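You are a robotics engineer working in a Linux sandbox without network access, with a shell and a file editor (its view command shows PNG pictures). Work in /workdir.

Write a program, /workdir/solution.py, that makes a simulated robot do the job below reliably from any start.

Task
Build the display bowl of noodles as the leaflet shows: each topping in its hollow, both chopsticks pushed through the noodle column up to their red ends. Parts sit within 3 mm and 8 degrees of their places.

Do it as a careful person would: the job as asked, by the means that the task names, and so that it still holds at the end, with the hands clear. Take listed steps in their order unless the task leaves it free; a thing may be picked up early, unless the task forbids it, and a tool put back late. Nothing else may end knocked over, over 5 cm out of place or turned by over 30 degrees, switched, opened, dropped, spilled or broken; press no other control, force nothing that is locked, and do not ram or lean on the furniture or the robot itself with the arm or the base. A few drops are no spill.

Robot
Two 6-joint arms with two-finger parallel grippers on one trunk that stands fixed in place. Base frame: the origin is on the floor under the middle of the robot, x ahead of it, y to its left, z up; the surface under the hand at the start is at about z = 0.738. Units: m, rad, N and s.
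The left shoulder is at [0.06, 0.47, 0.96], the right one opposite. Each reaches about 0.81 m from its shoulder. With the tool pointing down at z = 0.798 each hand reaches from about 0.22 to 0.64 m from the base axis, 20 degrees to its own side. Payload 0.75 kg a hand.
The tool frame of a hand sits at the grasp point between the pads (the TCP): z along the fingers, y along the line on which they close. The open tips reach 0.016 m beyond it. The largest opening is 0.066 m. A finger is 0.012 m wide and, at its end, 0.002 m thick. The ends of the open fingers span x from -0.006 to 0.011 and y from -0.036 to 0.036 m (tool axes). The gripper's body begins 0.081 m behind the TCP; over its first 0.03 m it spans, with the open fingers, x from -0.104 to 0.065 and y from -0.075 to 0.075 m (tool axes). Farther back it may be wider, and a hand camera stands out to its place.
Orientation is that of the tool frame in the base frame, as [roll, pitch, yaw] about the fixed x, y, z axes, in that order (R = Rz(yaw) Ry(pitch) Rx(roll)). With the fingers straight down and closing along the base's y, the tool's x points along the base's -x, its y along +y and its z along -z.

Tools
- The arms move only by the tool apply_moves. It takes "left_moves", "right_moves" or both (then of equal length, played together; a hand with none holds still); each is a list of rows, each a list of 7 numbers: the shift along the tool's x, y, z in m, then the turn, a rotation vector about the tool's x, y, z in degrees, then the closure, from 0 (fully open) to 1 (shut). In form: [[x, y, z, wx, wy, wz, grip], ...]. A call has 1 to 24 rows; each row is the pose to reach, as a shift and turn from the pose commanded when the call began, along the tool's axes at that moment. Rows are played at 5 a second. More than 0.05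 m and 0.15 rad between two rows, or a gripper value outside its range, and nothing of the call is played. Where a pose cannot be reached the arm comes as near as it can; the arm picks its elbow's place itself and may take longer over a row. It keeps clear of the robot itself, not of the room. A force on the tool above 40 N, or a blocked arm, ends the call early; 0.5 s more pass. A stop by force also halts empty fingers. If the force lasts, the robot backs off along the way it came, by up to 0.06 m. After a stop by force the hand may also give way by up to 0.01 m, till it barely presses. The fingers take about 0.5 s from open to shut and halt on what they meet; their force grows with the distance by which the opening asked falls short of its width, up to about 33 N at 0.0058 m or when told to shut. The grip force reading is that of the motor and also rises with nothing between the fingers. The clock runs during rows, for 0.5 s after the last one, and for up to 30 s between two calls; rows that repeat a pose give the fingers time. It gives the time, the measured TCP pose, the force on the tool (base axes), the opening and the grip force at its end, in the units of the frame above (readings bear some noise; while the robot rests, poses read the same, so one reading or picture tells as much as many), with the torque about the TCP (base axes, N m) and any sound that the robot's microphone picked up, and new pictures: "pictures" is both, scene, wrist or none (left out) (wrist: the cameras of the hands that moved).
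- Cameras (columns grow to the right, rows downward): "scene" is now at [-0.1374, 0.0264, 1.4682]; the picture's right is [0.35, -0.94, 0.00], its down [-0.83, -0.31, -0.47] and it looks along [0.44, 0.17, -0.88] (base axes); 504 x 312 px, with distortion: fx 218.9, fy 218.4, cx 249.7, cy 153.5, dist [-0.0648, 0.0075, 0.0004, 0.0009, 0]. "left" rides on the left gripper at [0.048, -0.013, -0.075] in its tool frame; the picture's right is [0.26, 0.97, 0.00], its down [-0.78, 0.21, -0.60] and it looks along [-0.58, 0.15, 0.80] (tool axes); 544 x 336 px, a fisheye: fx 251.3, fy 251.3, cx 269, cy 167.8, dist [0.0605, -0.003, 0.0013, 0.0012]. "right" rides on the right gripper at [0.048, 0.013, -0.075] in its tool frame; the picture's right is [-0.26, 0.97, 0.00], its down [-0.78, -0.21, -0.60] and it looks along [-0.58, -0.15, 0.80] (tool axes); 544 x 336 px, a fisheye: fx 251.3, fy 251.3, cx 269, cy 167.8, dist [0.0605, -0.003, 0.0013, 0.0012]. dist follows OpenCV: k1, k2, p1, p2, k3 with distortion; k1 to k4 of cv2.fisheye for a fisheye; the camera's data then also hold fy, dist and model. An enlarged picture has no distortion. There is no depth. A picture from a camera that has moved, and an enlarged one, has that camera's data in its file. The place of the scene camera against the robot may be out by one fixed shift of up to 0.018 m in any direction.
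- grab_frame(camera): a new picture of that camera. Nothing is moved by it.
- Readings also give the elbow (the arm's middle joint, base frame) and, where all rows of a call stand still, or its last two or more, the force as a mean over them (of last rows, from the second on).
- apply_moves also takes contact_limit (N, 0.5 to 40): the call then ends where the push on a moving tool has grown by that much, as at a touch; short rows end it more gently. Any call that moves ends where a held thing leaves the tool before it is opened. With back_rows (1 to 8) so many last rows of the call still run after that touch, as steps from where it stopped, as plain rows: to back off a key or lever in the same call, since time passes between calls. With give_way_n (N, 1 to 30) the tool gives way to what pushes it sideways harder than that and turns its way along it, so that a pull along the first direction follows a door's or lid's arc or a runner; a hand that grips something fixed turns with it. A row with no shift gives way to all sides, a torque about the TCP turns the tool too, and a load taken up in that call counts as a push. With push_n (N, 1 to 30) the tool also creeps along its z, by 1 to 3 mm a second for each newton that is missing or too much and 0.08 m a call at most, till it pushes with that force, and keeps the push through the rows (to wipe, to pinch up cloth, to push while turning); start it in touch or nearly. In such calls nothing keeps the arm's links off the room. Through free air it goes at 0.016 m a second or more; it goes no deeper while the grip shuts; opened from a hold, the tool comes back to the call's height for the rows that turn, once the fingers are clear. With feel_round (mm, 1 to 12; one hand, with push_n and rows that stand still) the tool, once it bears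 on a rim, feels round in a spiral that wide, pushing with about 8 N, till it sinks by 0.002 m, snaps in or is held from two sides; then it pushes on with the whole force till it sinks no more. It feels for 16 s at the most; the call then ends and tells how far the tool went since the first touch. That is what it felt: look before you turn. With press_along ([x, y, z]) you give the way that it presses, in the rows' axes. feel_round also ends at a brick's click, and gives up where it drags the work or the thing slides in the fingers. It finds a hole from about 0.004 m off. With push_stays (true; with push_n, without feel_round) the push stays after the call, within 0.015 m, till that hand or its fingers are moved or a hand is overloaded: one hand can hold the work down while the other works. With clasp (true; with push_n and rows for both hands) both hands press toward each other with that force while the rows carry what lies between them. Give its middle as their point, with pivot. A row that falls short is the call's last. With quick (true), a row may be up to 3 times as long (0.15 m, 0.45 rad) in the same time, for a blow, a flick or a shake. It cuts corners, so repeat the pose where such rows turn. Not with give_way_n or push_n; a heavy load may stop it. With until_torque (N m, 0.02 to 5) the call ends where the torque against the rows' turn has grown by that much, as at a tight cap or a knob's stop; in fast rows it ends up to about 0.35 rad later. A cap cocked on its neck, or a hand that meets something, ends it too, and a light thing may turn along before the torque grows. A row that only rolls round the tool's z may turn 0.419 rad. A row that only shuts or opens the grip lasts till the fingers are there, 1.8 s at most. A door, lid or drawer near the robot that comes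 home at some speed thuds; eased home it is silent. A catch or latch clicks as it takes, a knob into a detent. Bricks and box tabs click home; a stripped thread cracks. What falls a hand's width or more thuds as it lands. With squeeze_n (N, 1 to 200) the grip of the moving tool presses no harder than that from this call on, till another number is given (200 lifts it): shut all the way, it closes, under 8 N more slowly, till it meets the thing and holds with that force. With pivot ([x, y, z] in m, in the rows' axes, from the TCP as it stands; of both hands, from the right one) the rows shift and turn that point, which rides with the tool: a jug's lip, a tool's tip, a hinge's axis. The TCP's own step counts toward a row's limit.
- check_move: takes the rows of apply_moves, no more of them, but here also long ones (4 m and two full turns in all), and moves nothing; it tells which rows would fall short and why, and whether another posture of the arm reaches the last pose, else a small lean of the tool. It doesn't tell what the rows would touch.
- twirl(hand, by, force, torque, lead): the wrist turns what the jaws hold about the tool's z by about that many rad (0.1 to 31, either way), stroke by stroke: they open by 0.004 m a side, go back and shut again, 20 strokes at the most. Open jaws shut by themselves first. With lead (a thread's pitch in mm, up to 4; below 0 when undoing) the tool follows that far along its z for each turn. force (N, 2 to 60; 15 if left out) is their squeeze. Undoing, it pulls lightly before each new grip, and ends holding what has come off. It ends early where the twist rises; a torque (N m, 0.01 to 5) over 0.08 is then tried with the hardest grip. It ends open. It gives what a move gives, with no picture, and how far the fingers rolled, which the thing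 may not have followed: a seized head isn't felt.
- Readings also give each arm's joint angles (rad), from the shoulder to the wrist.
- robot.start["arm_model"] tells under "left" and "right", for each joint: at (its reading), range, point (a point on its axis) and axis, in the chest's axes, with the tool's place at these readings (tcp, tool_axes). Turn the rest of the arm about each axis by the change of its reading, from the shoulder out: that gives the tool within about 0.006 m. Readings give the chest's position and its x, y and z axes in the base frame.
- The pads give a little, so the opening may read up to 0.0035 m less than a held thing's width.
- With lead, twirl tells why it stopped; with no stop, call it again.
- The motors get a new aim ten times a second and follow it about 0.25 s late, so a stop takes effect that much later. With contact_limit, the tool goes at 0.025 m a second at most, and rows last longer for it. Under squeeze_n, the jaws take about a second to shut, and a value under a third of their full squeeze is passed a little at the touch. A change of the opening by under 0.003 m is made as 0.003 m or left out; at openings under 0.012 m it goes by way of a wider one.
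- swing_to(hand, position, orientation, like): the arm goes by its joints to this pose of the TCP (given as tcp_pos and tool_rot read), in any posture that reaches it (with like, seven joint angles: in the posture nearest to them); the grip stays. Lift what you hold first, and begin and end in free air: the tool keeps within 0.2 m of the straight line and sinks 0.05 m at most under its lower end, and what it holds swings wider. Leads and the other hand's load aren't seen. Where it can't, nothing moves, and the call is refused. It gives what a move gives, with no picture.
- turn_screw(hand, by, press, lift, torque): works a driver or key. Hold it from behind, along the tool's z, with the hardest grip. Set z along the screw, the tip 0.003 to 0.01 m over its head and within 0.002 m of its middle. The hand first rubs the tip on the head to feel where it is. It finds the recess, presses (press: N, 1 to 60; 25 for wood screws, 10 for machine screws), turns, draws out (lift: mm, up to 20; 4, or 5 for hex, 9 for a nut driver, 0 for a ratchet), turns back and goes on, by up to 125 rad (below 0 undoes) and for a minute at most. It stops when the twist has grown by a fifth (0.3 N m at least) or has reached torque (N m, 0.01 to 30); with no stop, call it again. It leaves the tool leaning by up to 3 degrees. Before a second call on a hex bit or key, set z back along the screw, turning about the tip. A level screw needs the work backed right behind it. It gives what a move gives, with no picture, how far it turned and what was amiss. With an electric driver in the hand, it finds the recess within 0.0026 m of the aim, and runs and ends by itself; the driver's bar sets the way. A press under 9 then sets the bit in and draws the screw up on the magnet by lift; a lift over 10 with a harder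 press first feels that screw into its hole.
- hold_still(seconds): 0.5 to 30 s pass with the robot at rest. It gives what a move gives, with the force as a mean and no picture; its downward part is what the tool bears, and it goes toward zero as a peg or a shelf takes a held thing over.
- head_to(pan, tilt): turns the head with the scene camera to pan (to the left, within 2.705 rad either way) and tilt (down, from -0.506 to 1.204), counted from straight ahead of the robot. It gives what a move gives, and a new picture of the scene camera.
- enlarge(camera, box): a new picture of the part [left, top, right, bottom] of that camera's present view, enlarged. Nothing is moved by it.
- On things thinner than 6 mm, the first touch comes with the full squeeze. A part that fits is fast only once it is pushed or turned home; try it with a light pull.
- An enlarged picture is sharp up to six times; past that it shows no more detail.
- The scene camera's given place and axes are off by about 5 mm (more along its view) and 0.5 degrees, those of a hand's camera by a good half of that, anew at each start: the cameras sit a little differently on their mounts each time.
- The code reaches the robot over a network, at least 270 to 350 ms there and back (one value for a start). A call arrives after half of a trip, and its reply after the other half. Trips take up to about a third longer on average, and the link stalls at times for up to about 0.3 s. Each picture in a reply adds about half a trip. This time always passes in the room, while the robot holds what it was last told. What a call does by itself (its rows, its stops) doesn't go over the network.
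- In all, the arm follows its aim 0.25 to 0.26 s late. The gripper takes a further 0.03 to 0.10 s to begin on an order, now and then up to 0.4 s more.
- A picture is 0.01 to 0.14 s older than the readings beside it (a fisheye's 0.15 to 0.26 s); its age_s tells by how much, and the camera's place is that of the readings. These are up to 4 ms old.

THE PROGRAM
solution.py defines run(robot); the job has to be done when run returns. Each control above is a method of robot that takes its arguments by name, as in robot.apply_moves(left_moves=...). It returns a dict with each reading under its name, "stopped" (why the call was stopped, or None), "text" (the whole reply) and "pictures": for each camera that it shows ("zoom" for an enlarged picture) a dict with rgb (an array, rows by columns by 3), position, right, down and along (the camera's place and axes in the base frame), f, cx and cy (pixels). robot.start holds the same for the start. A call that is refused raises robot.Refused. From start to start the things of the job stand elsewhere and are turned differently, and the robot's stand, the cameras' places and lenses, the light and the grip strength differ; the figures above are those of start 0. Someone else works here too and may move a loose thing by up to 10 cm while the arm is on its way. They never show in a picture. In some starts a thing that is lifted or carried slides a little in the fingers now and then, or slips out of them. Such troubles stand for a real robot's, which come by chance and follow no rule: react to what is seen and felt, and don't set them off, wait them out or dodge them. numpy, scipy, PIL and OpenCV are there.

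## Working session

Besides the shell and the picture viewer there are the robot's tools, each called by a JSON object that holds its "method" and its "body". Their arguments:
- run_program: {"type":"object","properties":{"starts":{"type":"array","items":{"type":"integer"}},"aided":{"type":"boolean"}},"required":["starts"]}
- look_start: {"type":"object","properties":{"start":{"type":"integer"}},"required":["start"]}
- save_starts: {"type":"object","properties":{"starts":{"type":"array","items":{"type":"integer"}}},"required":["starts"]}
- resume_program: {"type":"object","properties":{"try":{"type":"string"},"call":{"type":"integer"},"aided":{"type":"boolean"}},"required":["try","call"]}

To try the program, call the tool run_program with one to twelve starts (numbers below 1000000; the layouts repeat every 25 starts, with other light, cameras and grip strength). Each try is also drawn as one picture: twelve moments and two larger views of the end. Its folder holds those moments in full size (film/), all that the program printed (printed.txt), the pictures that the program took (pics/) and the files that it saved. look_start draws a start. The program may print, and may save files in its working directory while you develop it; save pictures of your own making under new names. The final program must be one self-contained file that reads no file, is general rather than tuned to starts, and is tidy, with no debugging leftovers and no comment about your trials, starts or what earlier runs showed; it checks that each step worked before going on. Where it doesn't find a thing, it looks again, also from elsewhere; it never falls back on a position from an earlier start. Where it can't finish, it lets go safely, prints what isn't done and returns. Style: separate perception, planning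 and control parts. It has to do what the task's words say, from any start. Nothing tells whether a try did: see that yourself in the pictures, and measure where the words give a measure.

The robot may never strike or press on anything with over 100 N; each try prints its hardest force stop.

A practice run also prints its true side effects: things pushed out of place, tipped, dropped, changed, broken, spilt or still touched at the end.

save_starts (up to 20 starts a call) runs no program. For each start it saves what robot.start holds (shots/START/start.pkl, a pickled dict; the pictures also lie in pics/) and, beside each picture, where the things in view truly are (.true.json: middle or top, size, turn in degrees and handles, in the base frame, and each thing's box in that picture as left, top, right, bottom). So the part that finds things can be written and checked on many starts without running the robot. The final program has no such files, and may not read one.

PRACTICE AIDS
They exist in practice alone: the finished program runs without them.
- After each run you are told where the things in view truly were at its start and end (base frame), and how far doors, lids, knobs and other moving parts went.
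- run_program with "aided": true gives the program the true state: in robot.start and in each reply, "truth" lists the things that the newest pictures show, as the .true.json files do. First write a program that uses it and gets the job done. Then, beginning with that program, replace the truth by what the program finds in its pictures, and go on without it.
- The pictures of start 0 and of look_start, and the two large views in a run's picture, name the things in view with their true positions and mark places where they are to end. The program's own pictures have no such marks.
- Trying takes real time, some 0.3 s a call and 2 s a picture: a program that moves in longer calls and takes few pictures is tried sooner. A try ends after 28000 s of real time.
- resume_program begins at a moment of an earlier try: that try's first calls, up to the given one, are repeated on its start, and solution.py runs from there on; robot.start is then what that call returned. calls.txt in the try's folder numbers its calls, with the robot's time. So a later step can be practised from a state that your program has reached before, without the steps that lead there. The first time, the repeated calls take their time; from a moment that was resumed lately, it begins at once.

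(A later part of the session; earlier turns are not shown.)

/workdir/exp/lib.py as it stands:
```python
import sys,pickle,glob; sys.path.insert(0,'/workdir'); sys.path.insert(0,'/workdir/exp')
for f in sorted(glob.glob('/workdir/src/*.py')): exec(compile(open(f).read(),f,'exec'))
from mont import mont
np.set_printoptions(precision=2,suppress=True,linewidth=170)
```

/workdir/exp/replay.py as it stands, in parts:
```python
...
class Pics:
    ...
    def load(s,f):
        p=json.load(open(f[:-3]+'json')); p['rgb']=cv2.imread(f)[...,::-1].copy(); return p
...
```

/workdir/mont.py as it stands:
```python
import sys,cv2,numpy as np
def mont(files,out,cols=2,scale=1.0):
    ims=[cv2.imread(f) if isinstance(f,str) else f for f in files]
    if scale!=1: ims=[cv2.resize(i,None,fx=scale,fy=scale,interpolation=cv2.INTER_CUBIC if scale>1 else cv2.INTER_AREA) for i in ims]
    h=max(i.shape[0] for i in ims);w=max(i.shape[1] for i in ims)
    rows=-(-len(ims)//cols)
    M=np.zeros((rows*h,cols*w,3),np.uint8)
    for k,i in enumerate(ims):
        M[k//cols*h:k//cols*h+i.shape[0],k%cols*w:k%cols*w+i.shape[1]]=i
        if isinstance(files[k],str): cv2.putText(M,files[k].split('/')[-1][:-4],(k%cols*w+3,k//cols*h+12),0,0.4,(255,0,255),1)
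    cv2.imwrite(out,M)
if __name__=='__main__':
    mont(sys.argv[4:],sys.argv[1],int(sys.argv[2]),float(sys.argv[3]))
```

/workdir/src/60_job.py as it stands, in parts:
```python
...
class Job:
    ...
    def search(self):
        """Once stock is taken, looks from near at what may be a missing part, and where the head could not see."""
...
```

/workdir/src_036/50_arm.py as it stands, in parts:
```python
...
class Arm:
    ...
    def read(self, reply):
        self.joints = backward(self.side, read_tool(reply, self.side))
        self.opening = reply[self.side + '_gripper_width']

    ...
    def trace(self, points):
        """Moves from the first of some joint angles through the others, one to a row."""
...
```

```bash
cd /workdir; cat exp/x4.py; cat exp/dev.py; cat exp/x10.py; cat exp/devlib.py; cat build_exp.sh
```

```text
def experiment(robot):
    final_run(robot)


import pickle, time, traceback, os
np.set_printoptions(precision=2, suppress=True, linewidth=170)
U6 = np.r_[[1e3] * 3, [1 / DEG] * 3]
ALL = {k.name: k for k in KINDS + (RACK, REST, LEAFLET)}


class Rec:
    def __init__(s, robot):
        s.r = robot; s.start = robot.start; s.Refused = robot.Refused; s.log = []; s.real = {}; s.n = 0; s.t = 0; s.truth = robot.start.get('truth', [])
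    def __getattr__(s, n):
        def f(**k):
            s.n += 1; t0 = time.time(); r = getattr(s.r, n)(**k); e = s.real.setdefault(n + k.get('camera', ''), [0, 0]); e[0] += 1; e[1] += time.time() - t0; s.t = r.get('time', s.t)
            if r.get('truth'): s.truth = r['truth']
            s.log.append((s.n, n, k, {a: b for a, b in r.items() if a not in ('pictures',)})); return r
        return f
    def save(s): pickle.dump(s.log, open('log.pkl', 'wb'))


class Pk(pickle.Pickler):
    def persistent_id(s, o):
        if isinstance(o, Kind): return ('kind', o.name)
        if isinstance(o, Seat): return ('seat', SEATS.index(o))
        if isinstance(o, Rec): return ('robot', 0)
        if isinstance(o, type) and o.__module__ == Kind.__module__: return ('class', o.__name__)


def dump(o, path):
    with open(path, 'wb') as f: Pk(f).dump(o)


def undump(path, robot=None):
    class Un(pickle.Unpickler):
        def persistent_load(s, p): return {'kind': lambda: ALL[p[1]], 'seat': lambda: SEATS[p[1]], 'robot': lambda: robot, 'class': lambda: globals()[p[1]]}[p[0]]()
    return Un(open(path, 'rb')).load()
Scene.__setstate__ = lambda s, d: s.__dict__.update({**dict(cleared=[], doubtful=[], cramped=[], lost={}), **{k: v for k, v in d.items() if k not in ('mistaken', 'bowl_way')}})


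REC = [None]
def snap(job, *more):
    dump((REC[0].n, job, more), f'snap{REC[0].n}.pkl')


def drawn(view, items, name):
    im = np.ascontiguousarray(view.rgb[..., ::-1]).clip(0, 255).astype(np.uint8)
    for shape, pose in items:
        for p in view.project(moved(pose, shown_points(view, shape, pose, 200 if shape is not BOWL else 600)[0])):
            cv2.circle(im, (int(round(p[0])), int(round(p[1]))), 1, (255, 255, 0), -1)
    cv2.imwrite(f'v{REC[0].n:04d}_{name}.jpg', im)


def spy(cls, name, after):
    old = getattr(cls, name)
    def new(self, *a, **k):
        r = old(self, *a, **k); after(r, self, *a, **k); return r
    setattr(cls, name, new)


def _light(view):
    v = View.__new__(View); v.__dict__.update(view.__dict__); v._smooth = {}; v._edges = {}; return v


def say(*a): print(f'[{REC[0].n}]', *a)
def keep(name, *o): dump(o, f'd{REC[0].n:04d}_{name}.pkl')
def r1(v): return '(' + ' '.join(f'{x:.1f}' for x in v) + ')'
def _standing(r, eye, view, thing, scene, reach):
    say(f'  standing {thing.kind.name} {r.support:.2f}', r1(step_between(thing.pose, r.pose) * U6)); drawn(view, [(thing.kind.shape, r.pose)], 'stand')
    keep('stand', _light(view), thing, scene, reach)
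def _held(r, eye, views, kind, pose, reach, hidden=None):
    say(f'  held {r.support:.2f}', r1(step_between(pose, r.pose) * U6))
    for k, view in enumerate(views): drawn(view, [(kind.shape, r.pose)], f'held{k}')
    keep('held', [_light(v) for v in views], kind, pose, reach, eye.arm.tool)
def _bowl(r, eye, view, noodles, scene, reach, held=(), level=False):
    say('  bowl', r and (r.support, r1(step_between(scene.bowl, r.pose) * U6)))
    if not r or r.support < 20: drawn(view, [(BOWL, r.pose if r else scene.bowl)], 'bowl'); keep('bowl', _light(view), scene, reach, held)
_fs, _fa = find_seated, find_askew
def find_seated(views, seat, home, hidden):
    r = _fs(views, seat, home, hidden); say(f'  seated {seat.kind.name} {r.support:.2f}', r1(step_between(home, r.pose) * U6))
    for k, view in enumerate(views): drawn(view, [(seat.kind.shape, r.pose)], f'seated{k}')
    keep('seated', [_light(v) for v in views], seat, home); return r
def find_askew(views, thing, hidden):
    r = _fa(views, thing, hidden); say(f'  askew {r.support:.2f}', r1(step_between(thing.pose, r.pose) * U6)); return r
spy(HandEye, 'find_lying', _standing); spy(HandEye, 'find_held', _held); spy(HandEye, 'find_bowl', _bowl)
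spy(HandEye, 'find_fingers', lambda r, eye: say('  fingers', r, eye.arm.model.mount[:3, 3] * 1e3))
spy(Head, 'find_bowl', lambda r, h, sc, *a: say('  head bowl', sc.bowl[:2, 3] * 1e3, round(yaw_of(sc.bowl) / DEG, 1)))
spy(Hands, 'pick', lambda r, h, t: say('  picked', t.thing.kind.name, f'w {h.arm.opening * 1e3:.1f} cost {t.cost:.1f} pitch {np.arcsin(t.hold.tool[2, 0]) / DEG:.0f} bank {np.arcsin(t.bank[2, 1]) / DEG:.0f}', t.seat and SEATS.index(t.seat)))
spy(Hands, 'enter', lambda r, h, seat, mouth, k: say('  enter', k, r, r1(step_between(mouth, h.part) * U6), h.arm.reply[h.side + '_force']))
def _hole(r, h, s):
    home, column = r; m = inverse(column @ s.mouth) @ h.part; d = s.depth_of(inverse(column) @ h.part); p = np.array([-s.depth + max(d - .018, 0), 0, 0])
    say(f'  HOLE depth {d * 1e3:.1f} off', r1(moved(m, p)[1:] * 1e3), 'angles', r1(turn_vector(m) / DEG), 'lag', r1(step_between(h.arm.model.tool(h.arm.wish) @ h.held.pose, h.part) * U6))
spy(Hands, 'look_at_hole', _hole)
def _watch(r, h, s):
    say('  column', r1(h.scene.bowl[:2, 3] * 1e3), r1(step_between(h.scene.bowl @ SOCKET.home, r[1]) * U6), h.arm.reply[h.side + '_force'])
    drawn(r[0], [(COLUMN.shape, r[1])] + ([(CHOPSTICK.shape, h.part)] if h.held else []), 'column'); keep('column', _light(r[0]), h.scene, h.held and h.part)
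spy(Hands, 'watch_column', _watch)
_ft = find_threaded
def find_threaded(view, scene, home):
    r = _ft(view, scene, home); say(f'  threaded {r.support:.2f}', r1(step_between(home, r.pose) * U6)); drawn(view, [(CHOPSTICK.shape, r.pose)], 'threaded'); return r
spy(Arm, 'read', lambda r, arm, reply: setattr(arm, 'reply', {k: v for k, v in reply.items() if k != 'pictures'}))
spy(Arm, 'play', lambda r, arm, *a, **k: r and say('  CUT', r))
_update = update_scene
def update_scene(scene, chart, **k):
    keep('chart', _light(chart.view), scene); _update(scene, chart, **k); say('  missing', [k.name for k in TONES if scene.missing(k)], len(scene.unseen), rss())
    drawn(chart.view, [(t.kind.shape, t.pose) for t in scene.loose], 'chart')
_ff = find_fallen
def find_fallen(views, suspect, scene):
    t0 = time.process_time(); r = _ff(views, suspect, scene); t = Thing(suspect.kind, r.pose)
    say(f'  fallen {r.support:.2f} tilt {tilt_of(r.pose) / DEG:.0f} lean {length(lean_of(r.pose)) / DEG:.0f}', r1(t.middle * 1e3), 'low', round((t.corners[:, 2].min() - scene.table) * 1e3, 1), f'views {len(views)} cpu {time.process_time() - t0:.0f}')
    for k, view in enumerate(views): drawn(view, [(suspect.kind.shape, r.pose)], f'fallen{k}')
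    keep('fallen', [_light(v) for v in views], suspect, scene); return r
spy(Spotter, 'suspect', lambda r, s, k: say(f'  suspect {k.name} {r[0]:.2f}', r[1] and r1(r[1].middle * 1e3)))


def before(cls, name, first):
    old = getattr(cls, name)
    def new(self, *a, **k):
        first(self, *a, **k); return old(self, *a, **k)
    setattr(cls, name, new)


def _move(job, t, seats):
    say('MOVE', t.thing.kind.name, t.side, r1(t.thing.pose[:2, 3] * 1e3), [SEATS.index(s) for s in seats], f't={REC[0].t}', rss()); snap(job, t, seats)
before(Job, 'move', _move)
before(Job, 'take_stock', lambda job: snap(job))
before(Hands, 'examine', lambda h, t: say('EXAMINE', t.kind.name, r1(t.middle * 1e3), rss()))
before(Hands, 'put_down', lambda h, g: say('  put down', r1(g[:3, 3] * 1e3), f'tilt {tilt_of(g) / DEG:.0f}'))
before(Hands, 'inspect', lambda h, t: say('INSPECT', t))
before(Hands, 'drag', lambda h, s: say('DRAG', s.side, s.poses[-1][:2, 3] * 1e3, round(yaw_of(s.poses[-1]) / DEG, 1)))
before(Hands, 'let_go', lambda h: say('  let go', r1((inverse(h.scene.bowl) @ h.part)[:3, 3] * 1e3), h.arm.reply[h.side + '_force']))


final_run = run
def run(robot):
    import sys, contextlib
    REC[0] = r = Rec(robot); t0 = time.time()
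    with open('trace.txt', 'w', 1) as f, contextlib.redirect_stdout(f):
        try: experiment(r)
        except Exception: traceback.print_exc(-3, file=f, chain=False)
        finally: r.save(); print('real', {k: (v[0], round(v[1])) for k, v in r.real.items()}, 'cpu', round(time.process_time()), 'rss', rss())
    print(''.join([l[:110].rstrip() + '; ' for l in open('trace.txt') if l.startswith(('Looking', 'Stopped', 'Traceback', 'Not done', 'Done'))][-6:]), f'calls {r.n} t {r.t} real {time.time() - t0:.0f}')
spy(Hands, 'feel_edge', lambda r, h, m: say('  edge', r1((r - m)[:3, 3] * 1e3)))
# resume a whole job from a snap listed in exp/resume.txt (run n [stop after so many seated])
def experiment(robot):
    def gap(c):
        log = pickle.load(open(f'/workdir/runs/{c[0]}/log.pkl', 'rb'))
        return abs([e[3]['time'] for e in log if e[0] <= int(c[1]) and 'time' in e[3]][-1] - robot.start.get('time', robot.hold_still(seconds=0.5)['time']))
    c = min([l.split() for l in open('/workdir/exp/resume.txt')], key=gap)
    n, job, more = undump(f'/workdir/runs/{c[0]}/snap{c[1]}.pkl', robot); robot.n += n; print('resumed', c)
    try:
        for _ in range(60):
            if job.persist(job.advance) or len(job.scene.seated) >= int((c + [99])[2]): break
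        print('Done')
    except Trouble as t: print('Stopped', t)
    job.hands.free()
exec(open('/workdir/exp/lib.py').read())
_s=open('/workdir/exp/dev.py').read(); exec(_s[:_s.index('def spy(')])

def r1(v): return '(' + ' '.join(f'{x:.1f}' for x in v) + ')'
#!/bin/sh
cd /workdir; python3 - "$1" <<'PY'
import glob,sys
fs=sorted(glob.glob('src/[0-9]*.py'))+(['exp/dev.py','exp/%s.py'%sys.argv[1]] if sys.argv[1] else [])
open('solution.py','w').write('\n\n\n'.join(open(f).read().strip('\n') for f in fs)+'\n')
PY
python3 -c "exec(open('solution.py').read())"
python3 exp/lint.py
```

```bash
cd /workdir; cat > exp/t_q1.py <<'E'
exec(open('/workdir/exp/devlib.py').read())
log=pickle.load(open('runs/040_start70/log.pkl','rb'))
for n,name,k,r in log:
    if 472<=n<=493:
        b=[t for t in r.get('truth',[]) if 'butter' in str(t)]
        print(n,name,r.get('time'),r.get('right_tcp_pos'),r.get('right_tool_rot'),r.get('right_force'),r.get('right_gripper_width'),r.get('right_grasp_force'),[k for k in r if 'sound' in k or 'hear' in k], b)
E
python3 exp/t_q1.py | cut -c1-330; python3 mont.py /tmp/m.png 3 0.8 runs/040_start70/v0478_stand.jpg runs/040_start70/v0508_fallen0.jpg runs/040_start70/v0508_fallen1.jpg
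```

```text
472 apply_moves 1033.7 [0.5306, -0.3963, 0.7699] [3.117, -0.386, -3.112] [-10.1, -0.8, 5.0] 0.0068 32.9 [] [{'name': 'plastic butter cube', 'centre': [0.621, -0.013, 0.756], 'size': [0.016, 0.016, 0.016], 'yaw': 171.0, 'tilt': 0, 'foot_top_z': [0.748, 0.764]}]
473 apply_moves 1034.8 [0.5307, -0.3963, 0.7686] [3.117, -0.382, -3.114] [11.1, 1.5, -1.1] 0.0068 32.7 [] [{'name': 'plastic butter cube', 'centre': [0.621, -0.013, 0.756], 'size': [0.016, 0.016, 0.016], 'yaw': 171.0, 'tilt': 0, 'foot_top_z': [0.748, 0.764]}]
474 apply_moves 1036.7 [0.5302, -0.3965, 0.7689] [3.117, -0.386, -3.112] [-10.3, -1.8, -0.1] 0.0127 0.1 [] [{'name': 'plastic butter cube', 'centre': [0.621, -0.013, 0.756], 'size': [0.016, 0.016, 0.016], 'yaw': 171.0, 'tilt': 0, 'foot_top_z': [0.748, 0.764]}]
475 apply_moves 1038.6 [0.5294, -0.3981, 0.805] [3.117, -0.39, -3.117] [0.7, 0.4, -6.3] 0.0127 0.1 [] [{'name': 'plastic butter cube', 'centre': [0.621, -0.013, 0.756], 'size': [0.016, 0.016, 0.016], 'yaw': 171.0, 'tilt': 0, 'foot_top_z': [0.748, 0.764]}]
476 apply_moves 1041.4 [0.5293, -0.3985, 0.8054] [3.119, -0.39, -3.117] [2.3, -0.2, 0.6] 0.0378 0.0 [] [{'name': 'plastic butter cube', 'centre': [0.621, -0.013, 0.756], 'size': [0.016, 0.016, 0.016], 'yaw': 171.0, 'tilt': 0, 'foot_top_z': [0.748, 0.764]}]
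477 apply_moves 1045.6 [0.6119, -0.0188, 0.8116] [3.131, 0.759, -2.225] [-16.6, -11.3, 4.9] 0.0378 0.1 [] [{'name': 'plastic butter cube', 'centre': [0.621, -0.013, 0.756], 'size': [0.016, 0.016, 0.016], 'yaw': 171.0, 'tilt': 0, 'foot_top_z': [0.748, 0.764]}]
478 enlarge None None None None None None [] [{'name': 'plastic butter cube', 'centre': [0.621, -0.013, 0.756], 'size': [0.016, 0.016, 0.016], 'yaw': 171.0, 'tilt': 0, 'foot_top_z': [0.748, 0.764]}]
479 apply_moves 1050.7 [0.6131, -0.0231, 0.8116] [2.417, -0.025, 2.444] [3.5, 1.7, 1.9] 0.0378 0.0 [] [{'name': 'plastic butter cube', 'centre': [0.621, -0.013, 0.756], 'size': [0.016, 0.016, 0.016], 'yaw': 171.0, 'tilt': 0, 'foot_top_z': [0.748, 0.764]}]
480 apply_moves 1054.6 [0.6129, -0.0275, 0.7958] [-3.127, -0.687, 0.841] [-14.3, -9.2, 3.7] 0.0378 0.1 [] [{'name': 'plastic butter cube', 'centre': [0.621, -0.013, 0.756], 'size': [0.016, 0.016, 0.016], 'yaw': 171.0, 'tilt': 0, 'foot_top_z': [0.748, 0.764]}]
481 apply_moves 1056.3 [0.6119, -0.0251, 0.781] [-3.128, -0.696, 0.842] [3.8, 2.7, 4.9] 0.0378 0.1 [] [{'name': 'plastic butter cube', 'centre': [0.621, -0.013, 0.756], 'size': [0.016, 0.016, 0.016], 'yaw': 171.0, 'tilt': 0, 'foot_top_z': [0.748, 0.764]}]
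482 apply_moves 1058.1 [0.6117, -0.0245, 0.7689] [-3.129, -0.702, 0.843] [-0.6, -0.4, 3.7] 0.0378 0.1 [] [{'name': 'plastic butter cube', 'centre': [0.621, -0.013, 0.756], 'size': [0.016, 0.016, 0.016], 'yaw': 171.0, 'tilt': 0, 'foot_top_z': [0.748, 0.764]}]
483 apply_moves 1059.2 [0.6128, -0.0273, 0.7671] [-3.131, -0.696, 0.846] [2.5, 2.3, 2.3] 0.0378 0.0 [] [{'name': 'plastic butter cube', 'centre': [0.621, -0.013, 0.756], 'size': [0.016, 0.016, 0.016], 'yaw': 171.0, 'tilt': 0, 'foot_top_z': [0.748, 0.764]}]
484 apply_moves 1060.4 [0.6097, -0.0281, 0.7626] [-3.12, -0.679, 0.841] [-17.6, -12.2, 4.8] 0.0378 0.0 [] [{'name': 'plastic butter cube', 'centre': [0.621, -0.013, 0.756], 'size': [0.016, 0.016, 0.016], 'yaw': 171.0, 'tilt': 0, 'foot_top_z': [0.748, 0.764]}]
485 apply_moves 1061.7 [0.6107, -0.0248, 0.7671] [-3.131, -0.695, 0.848] [17.7, 13.8, -9.0] 0.0378 0.0 [] [{'name': 'plastic butter cube', 'centre': [0.621, -0.013, 0.756], 'size': [0.016, 0.016, 0.016], 'yaw': 171.0, 'tilt': 0, 'foot_top_z': [0.748, 0.764]}]
486 apply_moves 1063.3 [0.6116, -0.0245, 0.7702] [-3.136, -0.7, 0.848] [15.3, 10.0, -6.8] 0.0 25.8 [] [{'name': 'plastic butter cube', 'centre': [0.69, -0.01, 0.756], 'size': [0.016, 0.016, 0.016], 'yaw': -117.0, 'tilt': 0, 'foot_top_z': [0.748, 0.764]}]
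487 apply_moves 1064.5 [0.6113, -0.024, 0.7703] [-3.133, -0.702, 0.846] [8.9, 6.8, -2.7] 0.0 26.1 [] [{'name': 'plastic butter cube', 'centre': [0.69, -0.01, 0.756], 'size': [0.016, 0.016, 0.016], 'yaw': -117.0, 'tilt': 0, 'foot_top_z': [0.748, 0.764]}]
488 apply_moves 1066.9 [0.6116, -0.0247, 0.77] [-3.14, -0.7, 0.852] [1.4, 1.2, 0.2] 0.013 0.0 [] [{'name': 'plastic butter cube', 'centre': [0.69, -0.01, 0.756], 'size': [0.016, 0.016, 0.016], 'yaw': -117.0, 'tilt': 0, 'foot_top_z': [0.748, 0.764]}]
489 apply_moves 1070.9 [0.5761, -0.3481, 0.9053] [2.785, -0.045, 1.975] [14.6, 3.3, -2.6] 0.013 0.0 [] [{'name': 'plastic butter cube', 'centre': [0.69, -0.01, 0.756], 'size': [0.016, 0.016, 0.016], 'yaw': -117.0, 'tilt': 0, 'foot_top_z': [0.748, 0.764]}]
490 apply_moves 1074.8 [0.2509, -0.5348, 1.0434] [3.133, -0.031, -3.131] [7.2, -2.3, 3.5] 0.013 0.1 [] [{'name': 'plastic butter cube', 'centre': [0.69, -0.01, 0.756], 'size': [0.016, 0.016, 0.016], 'yaw': -117.0, 'tilt': 0, 'foot_top_z': [0.748, 0.764]}]
491 grab_frame None None None None None None [] [{'name': 'plastic butter cube', 'centre': [0.69, -0.01, 0.756], 'size': [0.016, 0.016, 0.016], 'yaw': -117.0, 'tilt': 0, 'foot_top_z': [0.748, 0.764]}]
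492 enlarge None None None None None None [] [{'name': 'plastic butter cube', 'centre': [0.69, -0.01, 0.756], 'size': [0.016, 0.016, 0.016], 'yaw': -117.0, 'tilt': 0, 'foot_top_z': [0.748, 0.764]}]
493 enlarge None None None None None None [] [{'name': 'plastic butter cube', 'centre': [0.69, -0.01, 0.756], 'size': [0.016, 0.016, 0.016], 'yaw': -117.0, 'tilt': 0, 'foot_top_z': [0.748, 0.764]}]
```

View /tmp/m.png

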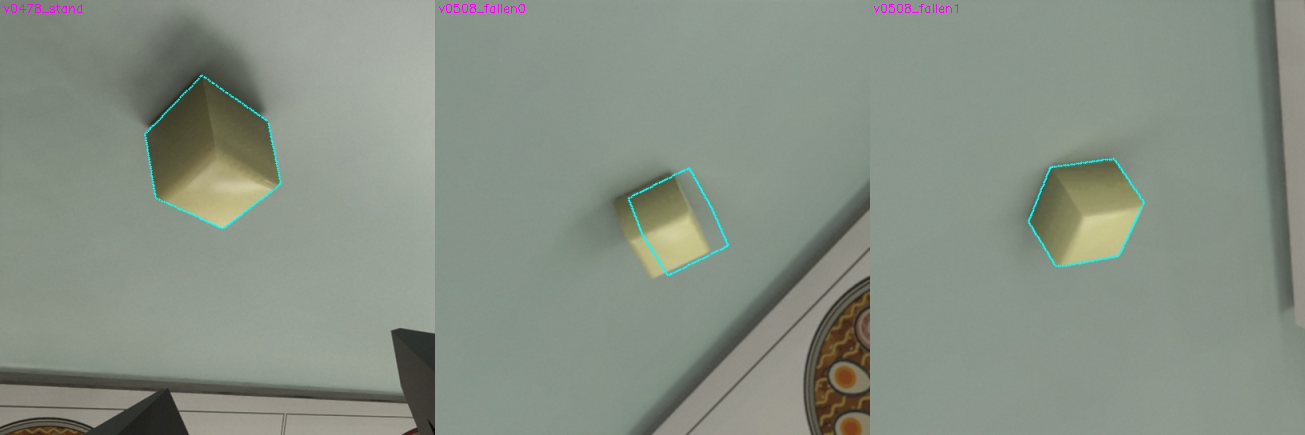

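```bash
cd /workdir; grep -n -B12 -A12 "CUT" runs/040_start69/trace.txt | sed 's/   */ /g' | cut -c1-200 | head -80
```

```text
58-[124] standing fish cake 0.90 (-0.3 -0.8 0.2 -0.0 0.2 -3.8)
59-[129] picked fish cake w 28.2 cost 8.5 pitch 10 bank 0 None
60-[129] put down (405.0 495.0 740.3) tilt 0
61-[131] held 0.90 (0.3 0.4 0.2 -0.1 0.5 -0.0)
62-[133] let go (-324.9 18.1 -70.5) [-4.4, 0.2, 13.7]
63-[136] DRAG left [322.14 89.85] -75.6
64-[149] head bowl [325.05 105.12] -71.8
65-[149] MOVE bamboo shoot right (482.5 -388.7) [2] t=375.1 [434, 305]
66-[153] standing bamboo shoot 0.84 (-1.1 0.1 1.0 0.3 -0.1 179.6)
67-[158] picked bamboo shoot w 13.8 cost 8.9 pitch -40 bank 0 2
68-[161] held 0.64 (0.6 -0.0 0.2 -0.1 -0.8 -0.4)
69-[161] bowl (192, '(-0.0 0.2 1.6 0.0 0.0 0.0)')
70:[166] CUT right hand out of reach, approached as far as the arm can
71-Looking again: right hand out of reach, approached as far as the arm can.
72-[167] put down (482.9 -389.0 740.6) tilt 0
73-[170] held 0.74 (0.1 0.0 0.2 0.2 0.6 0.2)
74-[172] let go (519.5 -3.0 -71.3) [-16.8, -0.6, 7.2]
75-[179] head bowl [325.02 105.11] -71.8
76-[186] missing [] 928 [434, 305]
77-[186] MOVE bamboo shoot right (484.2 -389.2) [2] t=435.5 [434, 306]
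78-[189] standing bamboo shoot 0.89 (-2.1 -1.3 -0.5 0.3 0.1 -179.3)
79-[196] picked bamboo shoot w 39.0 cost 11.4 pitch -50 bank 0 2
80-[199] held 0.73 (0.1 1.0 -0.6 12.0 0.1 0.4)
81-[199] bowl (184, '(0.4 0.1 -0.7 -0.0 -0.1 0.1)')
82-[204] enter 0 False (-1.2 -0.9 -3.7 -0.6 0.0 -0.2) [5.2, 1.6, 3.0]
83-[206] held 0.72 (-0.1 -1.3 -2.0 8.9 1.3 0.4)
84-[206] bowl (164, '(-0.6 1.3 0.2 0.0 -0.0 0.8)')
85-[209] edge (1.2 -6.6 0.0)
86:[213] CUT stopped in row 3 (right hand): the force on the tool passed its limit at 40 N (the readings are from after the stop); the commanded pose is now the measured one
87-Looking again: stopped in row 3 (right hand): the force on the tool passed its limit at 40 N (the readings are from after the stop); the commanded pose is now the measured one.
88-[214] put down (482.9 -389.5 740.6) tilt 0
89-[217] held 0.74 (0.5 2.6 2.0 -10.2 -1.2 -0.4)
90-[220] let go (520.9 -12.3 -70.9) [-9.0, 1.0, 11.0]
91-[226] head bowl [324.35 104.28] -66.3
92-[233] missing [] 927 [434, 306]
93-[233] MOVE bamboo shoot right (485.2 -389.6) [2] t=513.8 [434, 306]
94-[236] standing bamboo shoot 0.87 (0.6 -2.0 1.0 0.4 -0.2 -0.7)
95-[243] picked bamboo shoot w 13.8 cost 4.3 pitch 40 bank 0 2
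96-[246] held 0.77 (-0.6 -0.1 0.6 -0.1 -0.3 0.0)
97-[246] bowl (99, '(0.7 0.4 0.3 -0.1 -0.1 -0.1)')
98-[250] enter 0 True (0.3 0.4 -4.8 0.5 -0.4 -0.3) [7.8, 26.1, -4.0]
```

```bash
cd /workdir; cat > exp/t_q2.py <<'E'
import sys
exec(open('/workdir/exp/devlib.py').read())
log=pickle.load(open('runs/%s/log.pkl'%sys.argv[1],'rb'))
side=sys.argv[2]
for n,name,k,r in log:
    if any(int(a.split('-')[0])<=n<=int(a.split('-')[1]) for a in sys.argv[3:]) and name=='apply_moves':
        print(n,r.get('time'),r.get(side+'_tcp_pos'),r.get(side+'_joint angles'),r.get(side+'_force'),r.get(side+'_gripper_width'),len(k.get(side+'_moves',[])))
E
python3 exp/t_q2.py 040_start69 right 159-167 197-214; cat src/25_kinematics.py; diff src_036/25_kinematics.py src/25_kinematics.py; cat src/44_strokes.py
```

```text
159 398.9 [0.52, -0.1766, 0.8226] [0.623, 1.002, 0.0, 0.752, -0.154, 1.566, -0.894] [-17.9, -12.8, 1.2] 0.0138 15
160 402.8 [0.3714, 0.1318, 0.8504] [1.246, 1.148, 0.0, 0.501, -0.607, 1.134, 1.105] [-6.2, -18.2, 2.5] 0.0138 15
162 405.8 [0.3724, 0.1313, 0.8423] [1.246, 1.218, 0.0, 0.384, -0.595, 1.201, 1.04] [1.0, 6.0, 1.8] 0.0138 4
163 406.9 [0.3737, 0.1293, 0.8398] [1.246, 1.222, 0.0, 0.384, -0.604, 1.204, 1.037] [-1.1, -1.3, 2.9] 0.0138 1
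164 408.1 [0.3721, 0.1275, 0.8321] [1.248, 1.236, 0.0, 0.38, -0.604, 1.213, 1.042] [3.6, 14.9, 3.0] 0.0138 1
165 409.3 [0.3717, 0.13, 0.8389] [1.248, 1.244, 0.0, 0.34, -0.597, 1.23, 1.021] [-2.4, -8.7, 2.5] 0.0138 1
166 410.5 [0.3728, 0.1307, 0.8301] [1.248, 1.234, 0.0, 0.393, -0.611, 1.185, 1.054] [5.4, 17.7, 0.0] 0.0138 10
167 411.6 [0.3732, 0.132, 0.8382] [1.248, 1.234, 0.0, 0.367, -0.606, 1.201, 1.04] [-0.9, -3.4, -5.1] 0.0138 1
197 464.1 [0.5282, -0.1449, 0.8715] [0.349, 0.717, 0.0, 1.367, 1.025, 1.019, -1.775] [-14.3, -4.3, 2.0] 0.039 13
198 467.5 [0.3759, 0.1271, 0.8558] [0.894, 1.049, 0.0, 0.764, 0.88, 0.983, -1.368] [-15.9, -18.3, 3.0] 0.039 13
200 470.9 [0.3815, 0.1212, 0.8373] [0.848, 1.091, 0.0, 0.836, 1.14, 0.972, -1.581] [1.5, 1.9, 4.1] 0.039 7
201 472.0 [0.3807, 0.1223, 0.8318] [0.852, 1.103, 0.0, 0.826, 1.129, 0.972, -1.569] [-11.2, -14.0, 5.0] 0.039 1
202 473.0 [0.3784, 0.1215, 0.8319] [0.852, 1.096, 0.0, 0.843, 1.14, 0.969, -1.588] [18.4, 20.0, -7.6] 0.039 1
203 474.1 [0.38, 0.1221, 0.8328] [0.852, 1.093, 0.0, 0.845, 1.14, 0.96, -1.583] [4.6, 5.5, -7.5] 0.039 1
204 477.0 [0.3811, 0.1232, 0.8247] [0.845, 1.108, 0.0, 0.887, 1.269, 0.934, -1.745] [5.2, 1.6, 3.0] 0.039 10
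205 478.4 [0.3807, 0.1233, 0.8353] [0.846, 1.084, 0.0, 0.897, 1.258, 0.937, -1.728] [14.9, 17.3, -10.0] 0.039 3
207 481.6 [0.3842, 0.1155, 0.843] [0.812, 1.094, 0.0, 0.96, 1.485, 1.002, -1.911] [6.6, 7.5, 4.3] 0.039 6
208 483.5 [0.3855, 0.1163, 0.8427] [0.81, 1.103, 0.0, 0.942, 1.478, 1.009, -1.89] [-11.9, -15.2, 17.8] 0.039 5
209 485.0 [0.3815, 0.1156, 0.8412] [0.817, 1.091, 0.0, 0.96, 1.461, 1.0, -1.92] [15.8, 15.8, -6.6] 0.039 3
210 486.6 [0.3871, 0.1141, 0.849] [0.801, 1.101, 0.0, 0.967, 1.562, 1.031, -1.953] [-10.5, -12.9, 21.9] 0.039 4
211 488.1 [0.3874, 0.1165, 0.85] [0.805, 1.107, 0.0, 0.956, 1.564, 1.03, -2.018] [-11.6, -16.6, 27.4] 0.039 3
212 489.6 [0.3874, 0.1167, 0.8496] [0.805, 1.107, 0.0, 0.955, 1.56, 1.028, -2.018] [-12.7, -17.5, 33.9] 0.039 3
213 491.1 [0.3875, 0.117, 0.8499] [0.805, 1.107, 0.0, 0.953, 1.562, 1.028, -2.014] [0.5, 2.0, 1.5] 0.039 3
214 492.1 [0.3872, 0.1171, 0.8509] [0.805, 1.105, 0.0, 0.951, 1.557, 1.028, -2.012] [0.4, 1.1, -8.5] 0.039 1
# ======================================================================================
# The arms as a model
# ======================================================================================

SIDES = ('left', 'right')
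MIRROR = {'left': -1.0, 'right': 1.0}
SHOULDER = {'left': np.array([0.06, 0.47, 0.96]), 'right': np.array([0.06, -0.47, 0.96])}
UPPER_ARM = np.array([0.05955, 0.0, 0.3])
FOREARM = 0.3
HAND = 0.1997
JOINT_LOW = np.array([-2.9, -1.7, 0.4, -2.9, 0.15, -3.0])
JOINT_HIGH = np.array([2.9, 1.23, 2.85, 2.9, 2.1, 3.0])


def arm_frames(side, joints):
    """The elbow's place and the tool's pose for any array of six joint angles."""
    q = np.moveaxis(np.asarray(joints, float), -1, 0)
    sign = MIRROR[side]
    upper = about(2, sign * q[0]) @ about(1, q[1])
    lower = upper @ about(1, q[2])
    elbow = SHOULDER[side] + upper @ UPPER_ARM
    tool = np.zeros(q.shape[1:] + (4, 4))
    tool[..., :3, :3] = lower @ about(2, sign * q[3]) @ about(1, q[4]) @ about(2, sign * q[5])
    tool[..., :3, 3] = elbow + FOREARM * lower[..., 2] + HAND * tool[..., :3, 2]
    tool[..., 3, 3] = 1
    return elbow, tool


def forward(side, joints):
    return arm_frames(side, joints)[1]


def backward(side, tool):
    """The joint angles, elbow up and wrist bent down, of tool poses; stretched out beyond reach."""
    sign = MIRROR[side]
    wrist = tool[..., :3, 3] - HAND * tool[..., :3, 2] - SHOULDER[side]
    span, upper, crook = length(wrist), length(UPPER_ARM), np.arctan2(UPPER_ARM[0], UPPER_ARM[2])
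    span = np.clip(span, 0.05, upper + FOREARM - 1 * MM)
    at_shoulder = np.arccos((upper ** 2 + span ** 2 - FOREARM ** 2) / (2 * upper * span))
    at_wrist = np.arccos((FOREARM ** 2 + span ** 2 - upper ** 2) / (2 * FOREARM * span))
    waist = np.arctan2(wrist[..., 1], wrist[..., 0])
    shoulder = np.arctan2(length(wrist[..., :2]), wrist[..., 2]) - at_shoulder - crook
    elbow = at_shoulder + at_wrist + crook
    rest = np.swapaxes(about(2, waist) @ about(1, shoulder + elbow), -1, -2) @ tool[..., :3, :3]
    return np.stack([sign * waist, shoulder, elbow, sign * np.arctan2(rest[..., 1, 2], rest[..., 0, 2]),
                     np.arccos(np.clip(rest[..., 2, 2], -1, 1)),
                     sign * np.arctan2(rest[..., 2, 1], -rest[..., 2, 0])], -1)


def tool_pose(position, azimuth, lean=0.0, roll=0.0):
    """A tool that points down and leans toward the azimuth, rolled about its own axis."""
    return pose_of(position, about(2, azimuth) @ about(1, np.pi - lean) @ about(2, roll))


def read_tool(reply, side):
    return pose_of(reply[side + '_tcp_pos'], Rotation.from_euler('xyz', reply[side + '_tool_rot']).as_matrix())


def weight_levers(side, joints):
    """How hard the arm's weight bears on each joint, as a lever in metres."""
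    elbow, tool = arm_frames(side, joints)
    wrist = tool[..., :3, 3] - HAND * tool[..., :3, 2]
    hand = tool[..., :3, 3] - 0.6 * HAND * tool[..., :3, 2]
    out = heading(MIRROR[side] * np.asarray(joints)[..., 0])
    elbow, wrist, hand = (((p - SHOULDER[side]) * out).sum(-1) for p in (elbow, wrist, hand))
    levers = np.zeros(np.shape(joints))
    levers[..., 1] = 0.4 * elbow + 0.2 * wrist + 0.4 * hand
    levers[..., 2] = 0.33 * (wrist - elbow) + 0.67 * (hand - elbow)
    levers[..., 4] = hand - wrist
    return levers
12c12
< JOINT_HIGH = np.array([2.9, 1.2, 2.85, 2.9, 2.1, 3.0])
---
> JOINT_HIGH = np.array([2.9, 1.23, 2.85, 2.9, 2.1, 3.0])
# ======================================================================================
# Planning: drawing the bowl by its rim to where both hands reach into it
# ======================================================================================

HANDY_SPOT = np.array([0.35, 0.03])
HANDY_YAW = -82 * DEG
RIM_GRIP = np.array([131 * MM, 0.0, 6 * MM])
RIM_WIDTH = 8 * MM
RIM_OPENING = 26 * MM
PIVOT_BEHIND = 26 * MM


@dataclass
class Stroke:
    """The poses that the bowl passes while a hand holds it, and that hand's pose in the bowl's frame."""
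    side: str
    tool: np.ndarray
    poses: np.ndarray


def in_bowls_way(scene, goal):
    """The free parts that lie in the bowl's way to a goal, or too near to it there."""
    way = np.linspace(scene.bowl[:2, 3], goal, 8)
    return [thing for thing in scene.loose if thing.kind.stands_free and thing not in scene.strays()
            and min(thing.distance(way).min() - 5 * MM, thing.distance(goal) - 40 * MM) < BOWL_RADIUS]


def bowl_goal(scene):
    """The spot nearest to the handiest one where the bowl stands safely and clear of what cannot be moved."""
    spots = HANDY_SPOT + shift_grid(0.2, 5 * MM, np.eye(2))
    staying = [thing for thing in scene.loose if thing in scene.cramped or not thing.kind.stands_free]
    room = np.min([inside_by(scene.top, spots) - 85 * MM] + [
        thing.distance(spots) - BOWL_RADIUS - (25 + 55 * min(scene.cramped.count(thing), 3)) * MM
        for thing in staying if thing not in scene.strays()], 0)
    return spots[(length(spots - HANDY_SPOT) - 10 * np.minimum(room, 0)).argmin()]


def bowl_misses(poses, goal):
    """How far poses of the bowl are from a goal; under 1 is near enough."""
    yaws = np.arctan2(poses[..., 1, 0], poses[..., 0, 0])
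    return np.hypot(length(poses[..., :2, 3] - goal) / (25 * MM), wrap(yaws - HANDY_YAW) / (22 * DEG))


def stroke_poses(bowl, grips, turns, pulls):
    """The bowl's poses along strokes. Held at its rim, it follows like a cart on two wheels."""
    turned = turns[:, None] * np.linspace(0, 1, 9)
    toward = heading(yaw_of(bowl) + grips[:, None] + turned)
    rolled = np.cumsum(np.pad(toward[:, 1:] + toward[:, :-1], ((0, 0), (1, 0), (0, 0))), 1) / 16
    poses = np.tile(bowl, turned.shape + (1, 1))
    poses[..., :3, :3] = about(2, yaw_of(bowl) + turned)
    return shifted(poses, pulls[:, None, None] * rolled + PIVOT_BEHIND * (toward - toward[:, :1]))


def bowl_room(scene, spots):
    """How far the bowl at spots is from the table's edge and from touching anything."""
    rooms = [inside_by(scene.top, spots) - 60 * MM]
    for thing in set(scene.loose) - set(scene.strays()):
        height = (thing.corners[:, 2].max() - scene.table) / MM
        rooms.append(thing.distance(spots) - np.interp(height + 10, *BOWL_PROFILE.T[::-1]) * MM)
    return np.min(rooms, 0)


def next_stroke(scene, models, goal):
    """The stroke that brings the bowl nearest to a goal, or None where none brings it nearer."""
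    grips, turns, pulls = np.array(list(itertools.product(
        np.arange(0, 360, 12) * DEG, np.arange(-100, 101, 10) * DEG, np.arange(-45, 166, 15) * MM))).T
    poses = stroke_poses(scene.bowl, grips, turns, pulls)
    room = bowl_room(scene, poses[..., :2, 3])
    gains = bowl_misses(scene.bowl, goal) - bowl_misses(poses[:, -1], goal) + np.minimum(pulls, 0) / (60 * MM)
    useful = (gains > 0.5) & (room.min(1) >= np.minimum(room[:, 0], 15 * MM) - 1e-6)
    grips, poses, gains = grips[useful], poses[useful], gains[useful]
    around = np.tile(np.eye(4), (len(grips), 1, 1))
    around[:, :3, :3] = about(2, grips)
    relief, best, most = table_relief(scene, 10 * MM, bowl=False), None, -np.inf
    own = Relief(solids_of(scene.in_bowl()), scene.table, scene.bowl[:3, 3], 0.3, 2 * MM, 4 * MM)
    for side, half_turn, pitch in itertools.product(SIDES, (-0.5 * np.pi, 0.5 * np.pi), (0, -25 * DEG, 25 * DEG)):
        model = models[side]
        hold = pose_of(RIM_GRIP + UP * 3 * MM * abs(np.sin(pitch)), about(2, half_turn) @ about(1, np.pi + pitch))
        holds = around @ hold @ pose_of(-PAD)
        tools = poses[:, ::2] @ holds[:, None]
        smooth = np.abs(np.diff(model.joints(tools), axis=1)).max((1, 2), initial=0) < 1
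        merits = np.where(smooth, gains - 0.5 * posture_costs(model, tools).max(1), -np.inf)
        points = np.vstack([hand_points(side, round(RIM_OPENING / MM)), fingertip_points(round(RIM_OPENING / MM))])
        for index in np.argsort(-merits)[:200]:
            if merits[index] <= most:
                break
            if max(relief.lift(tools[index], points).max(), own.lift(tools[index, 0], points)) < 0:
                best, most = Stroke(side, holds[index], poses[index]), merits[index]
    return best
```

```bash
cd /workdir; python3 - <<'E'
import glob,re
n=0
for f in sorted(glob.glob('runs/0[234]*/trace.txt')):
    if int(f[5:8]) not in (27,30,35,40): continue
    last=''
    for l in open(f):
        if 'picked' in l: last=' '.join(l.split())
        m=re.search(r'held (\S+) \((.*)\)',l)
        if m:
            n+=1
            v=[float(x) for x in m.group(2).split()]
            if max(abs(v[3]),abs(v[4]))>5: print(f[5:16],' '.join(l.split()),'<=',last[:70])
        if 'CUT' in l: print(f[5:16],' '.join(l.split())[:90],'<=',last[:70])
print(n)
E
python3 mont.py /tmp/m.png 4 0.7 runs/040_start69/v0189_stand.jpg runs/040_start69/v0199_held0.jpg runs/040_start69/v0206_held0.jpg runs/040_start69/v0217_held0.jpg; grep -n "def find_held" -A24 src/38_eyes.py
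```

```text
248:    def find_held(self, views, kind, pose, reach, hidden=None):
249-        """The fit of a part between the fingers, where it can shift along the pads and swivel."""
250-        def fit(swivels, reach):
251-            starts = [pad @ pose_of(rotation=about(1, angle)) @ inverse(pad) @ pose for angle in swivels]
252-            leeway = np.r_[reach, 1 * MM, reach, 1 * DEG, 2 * DEG, 2 * DEG]
253-            shifts = shift_grid(reach, 0.7 * MM, pad[:3, [0, 2]].T)
254-            return search_edges(views, kind.shape, starts, shifts, 0.6 * MM, leeway, hidden, pivot=inverse(pose) @ pad)
255-
256-        pad, step = self.arm.tool @ pose_of(PAD), min(2 * MM / kind.shape.radius, 4 * DEG)
257-        best = fit([0], reach).unless(fit(np.arange(-4, 5) * step, reach + 2 * MM))
258-        return best if best.support > 0.65 else best.unless(fit(np.arange(-24 * DEG, 25 * DEG, step), 12 * MM))Traceback (most recent call last):
  File "<stdin>", line 11, in <module>
ValueError: could not convert string to float: '0.3)'
```

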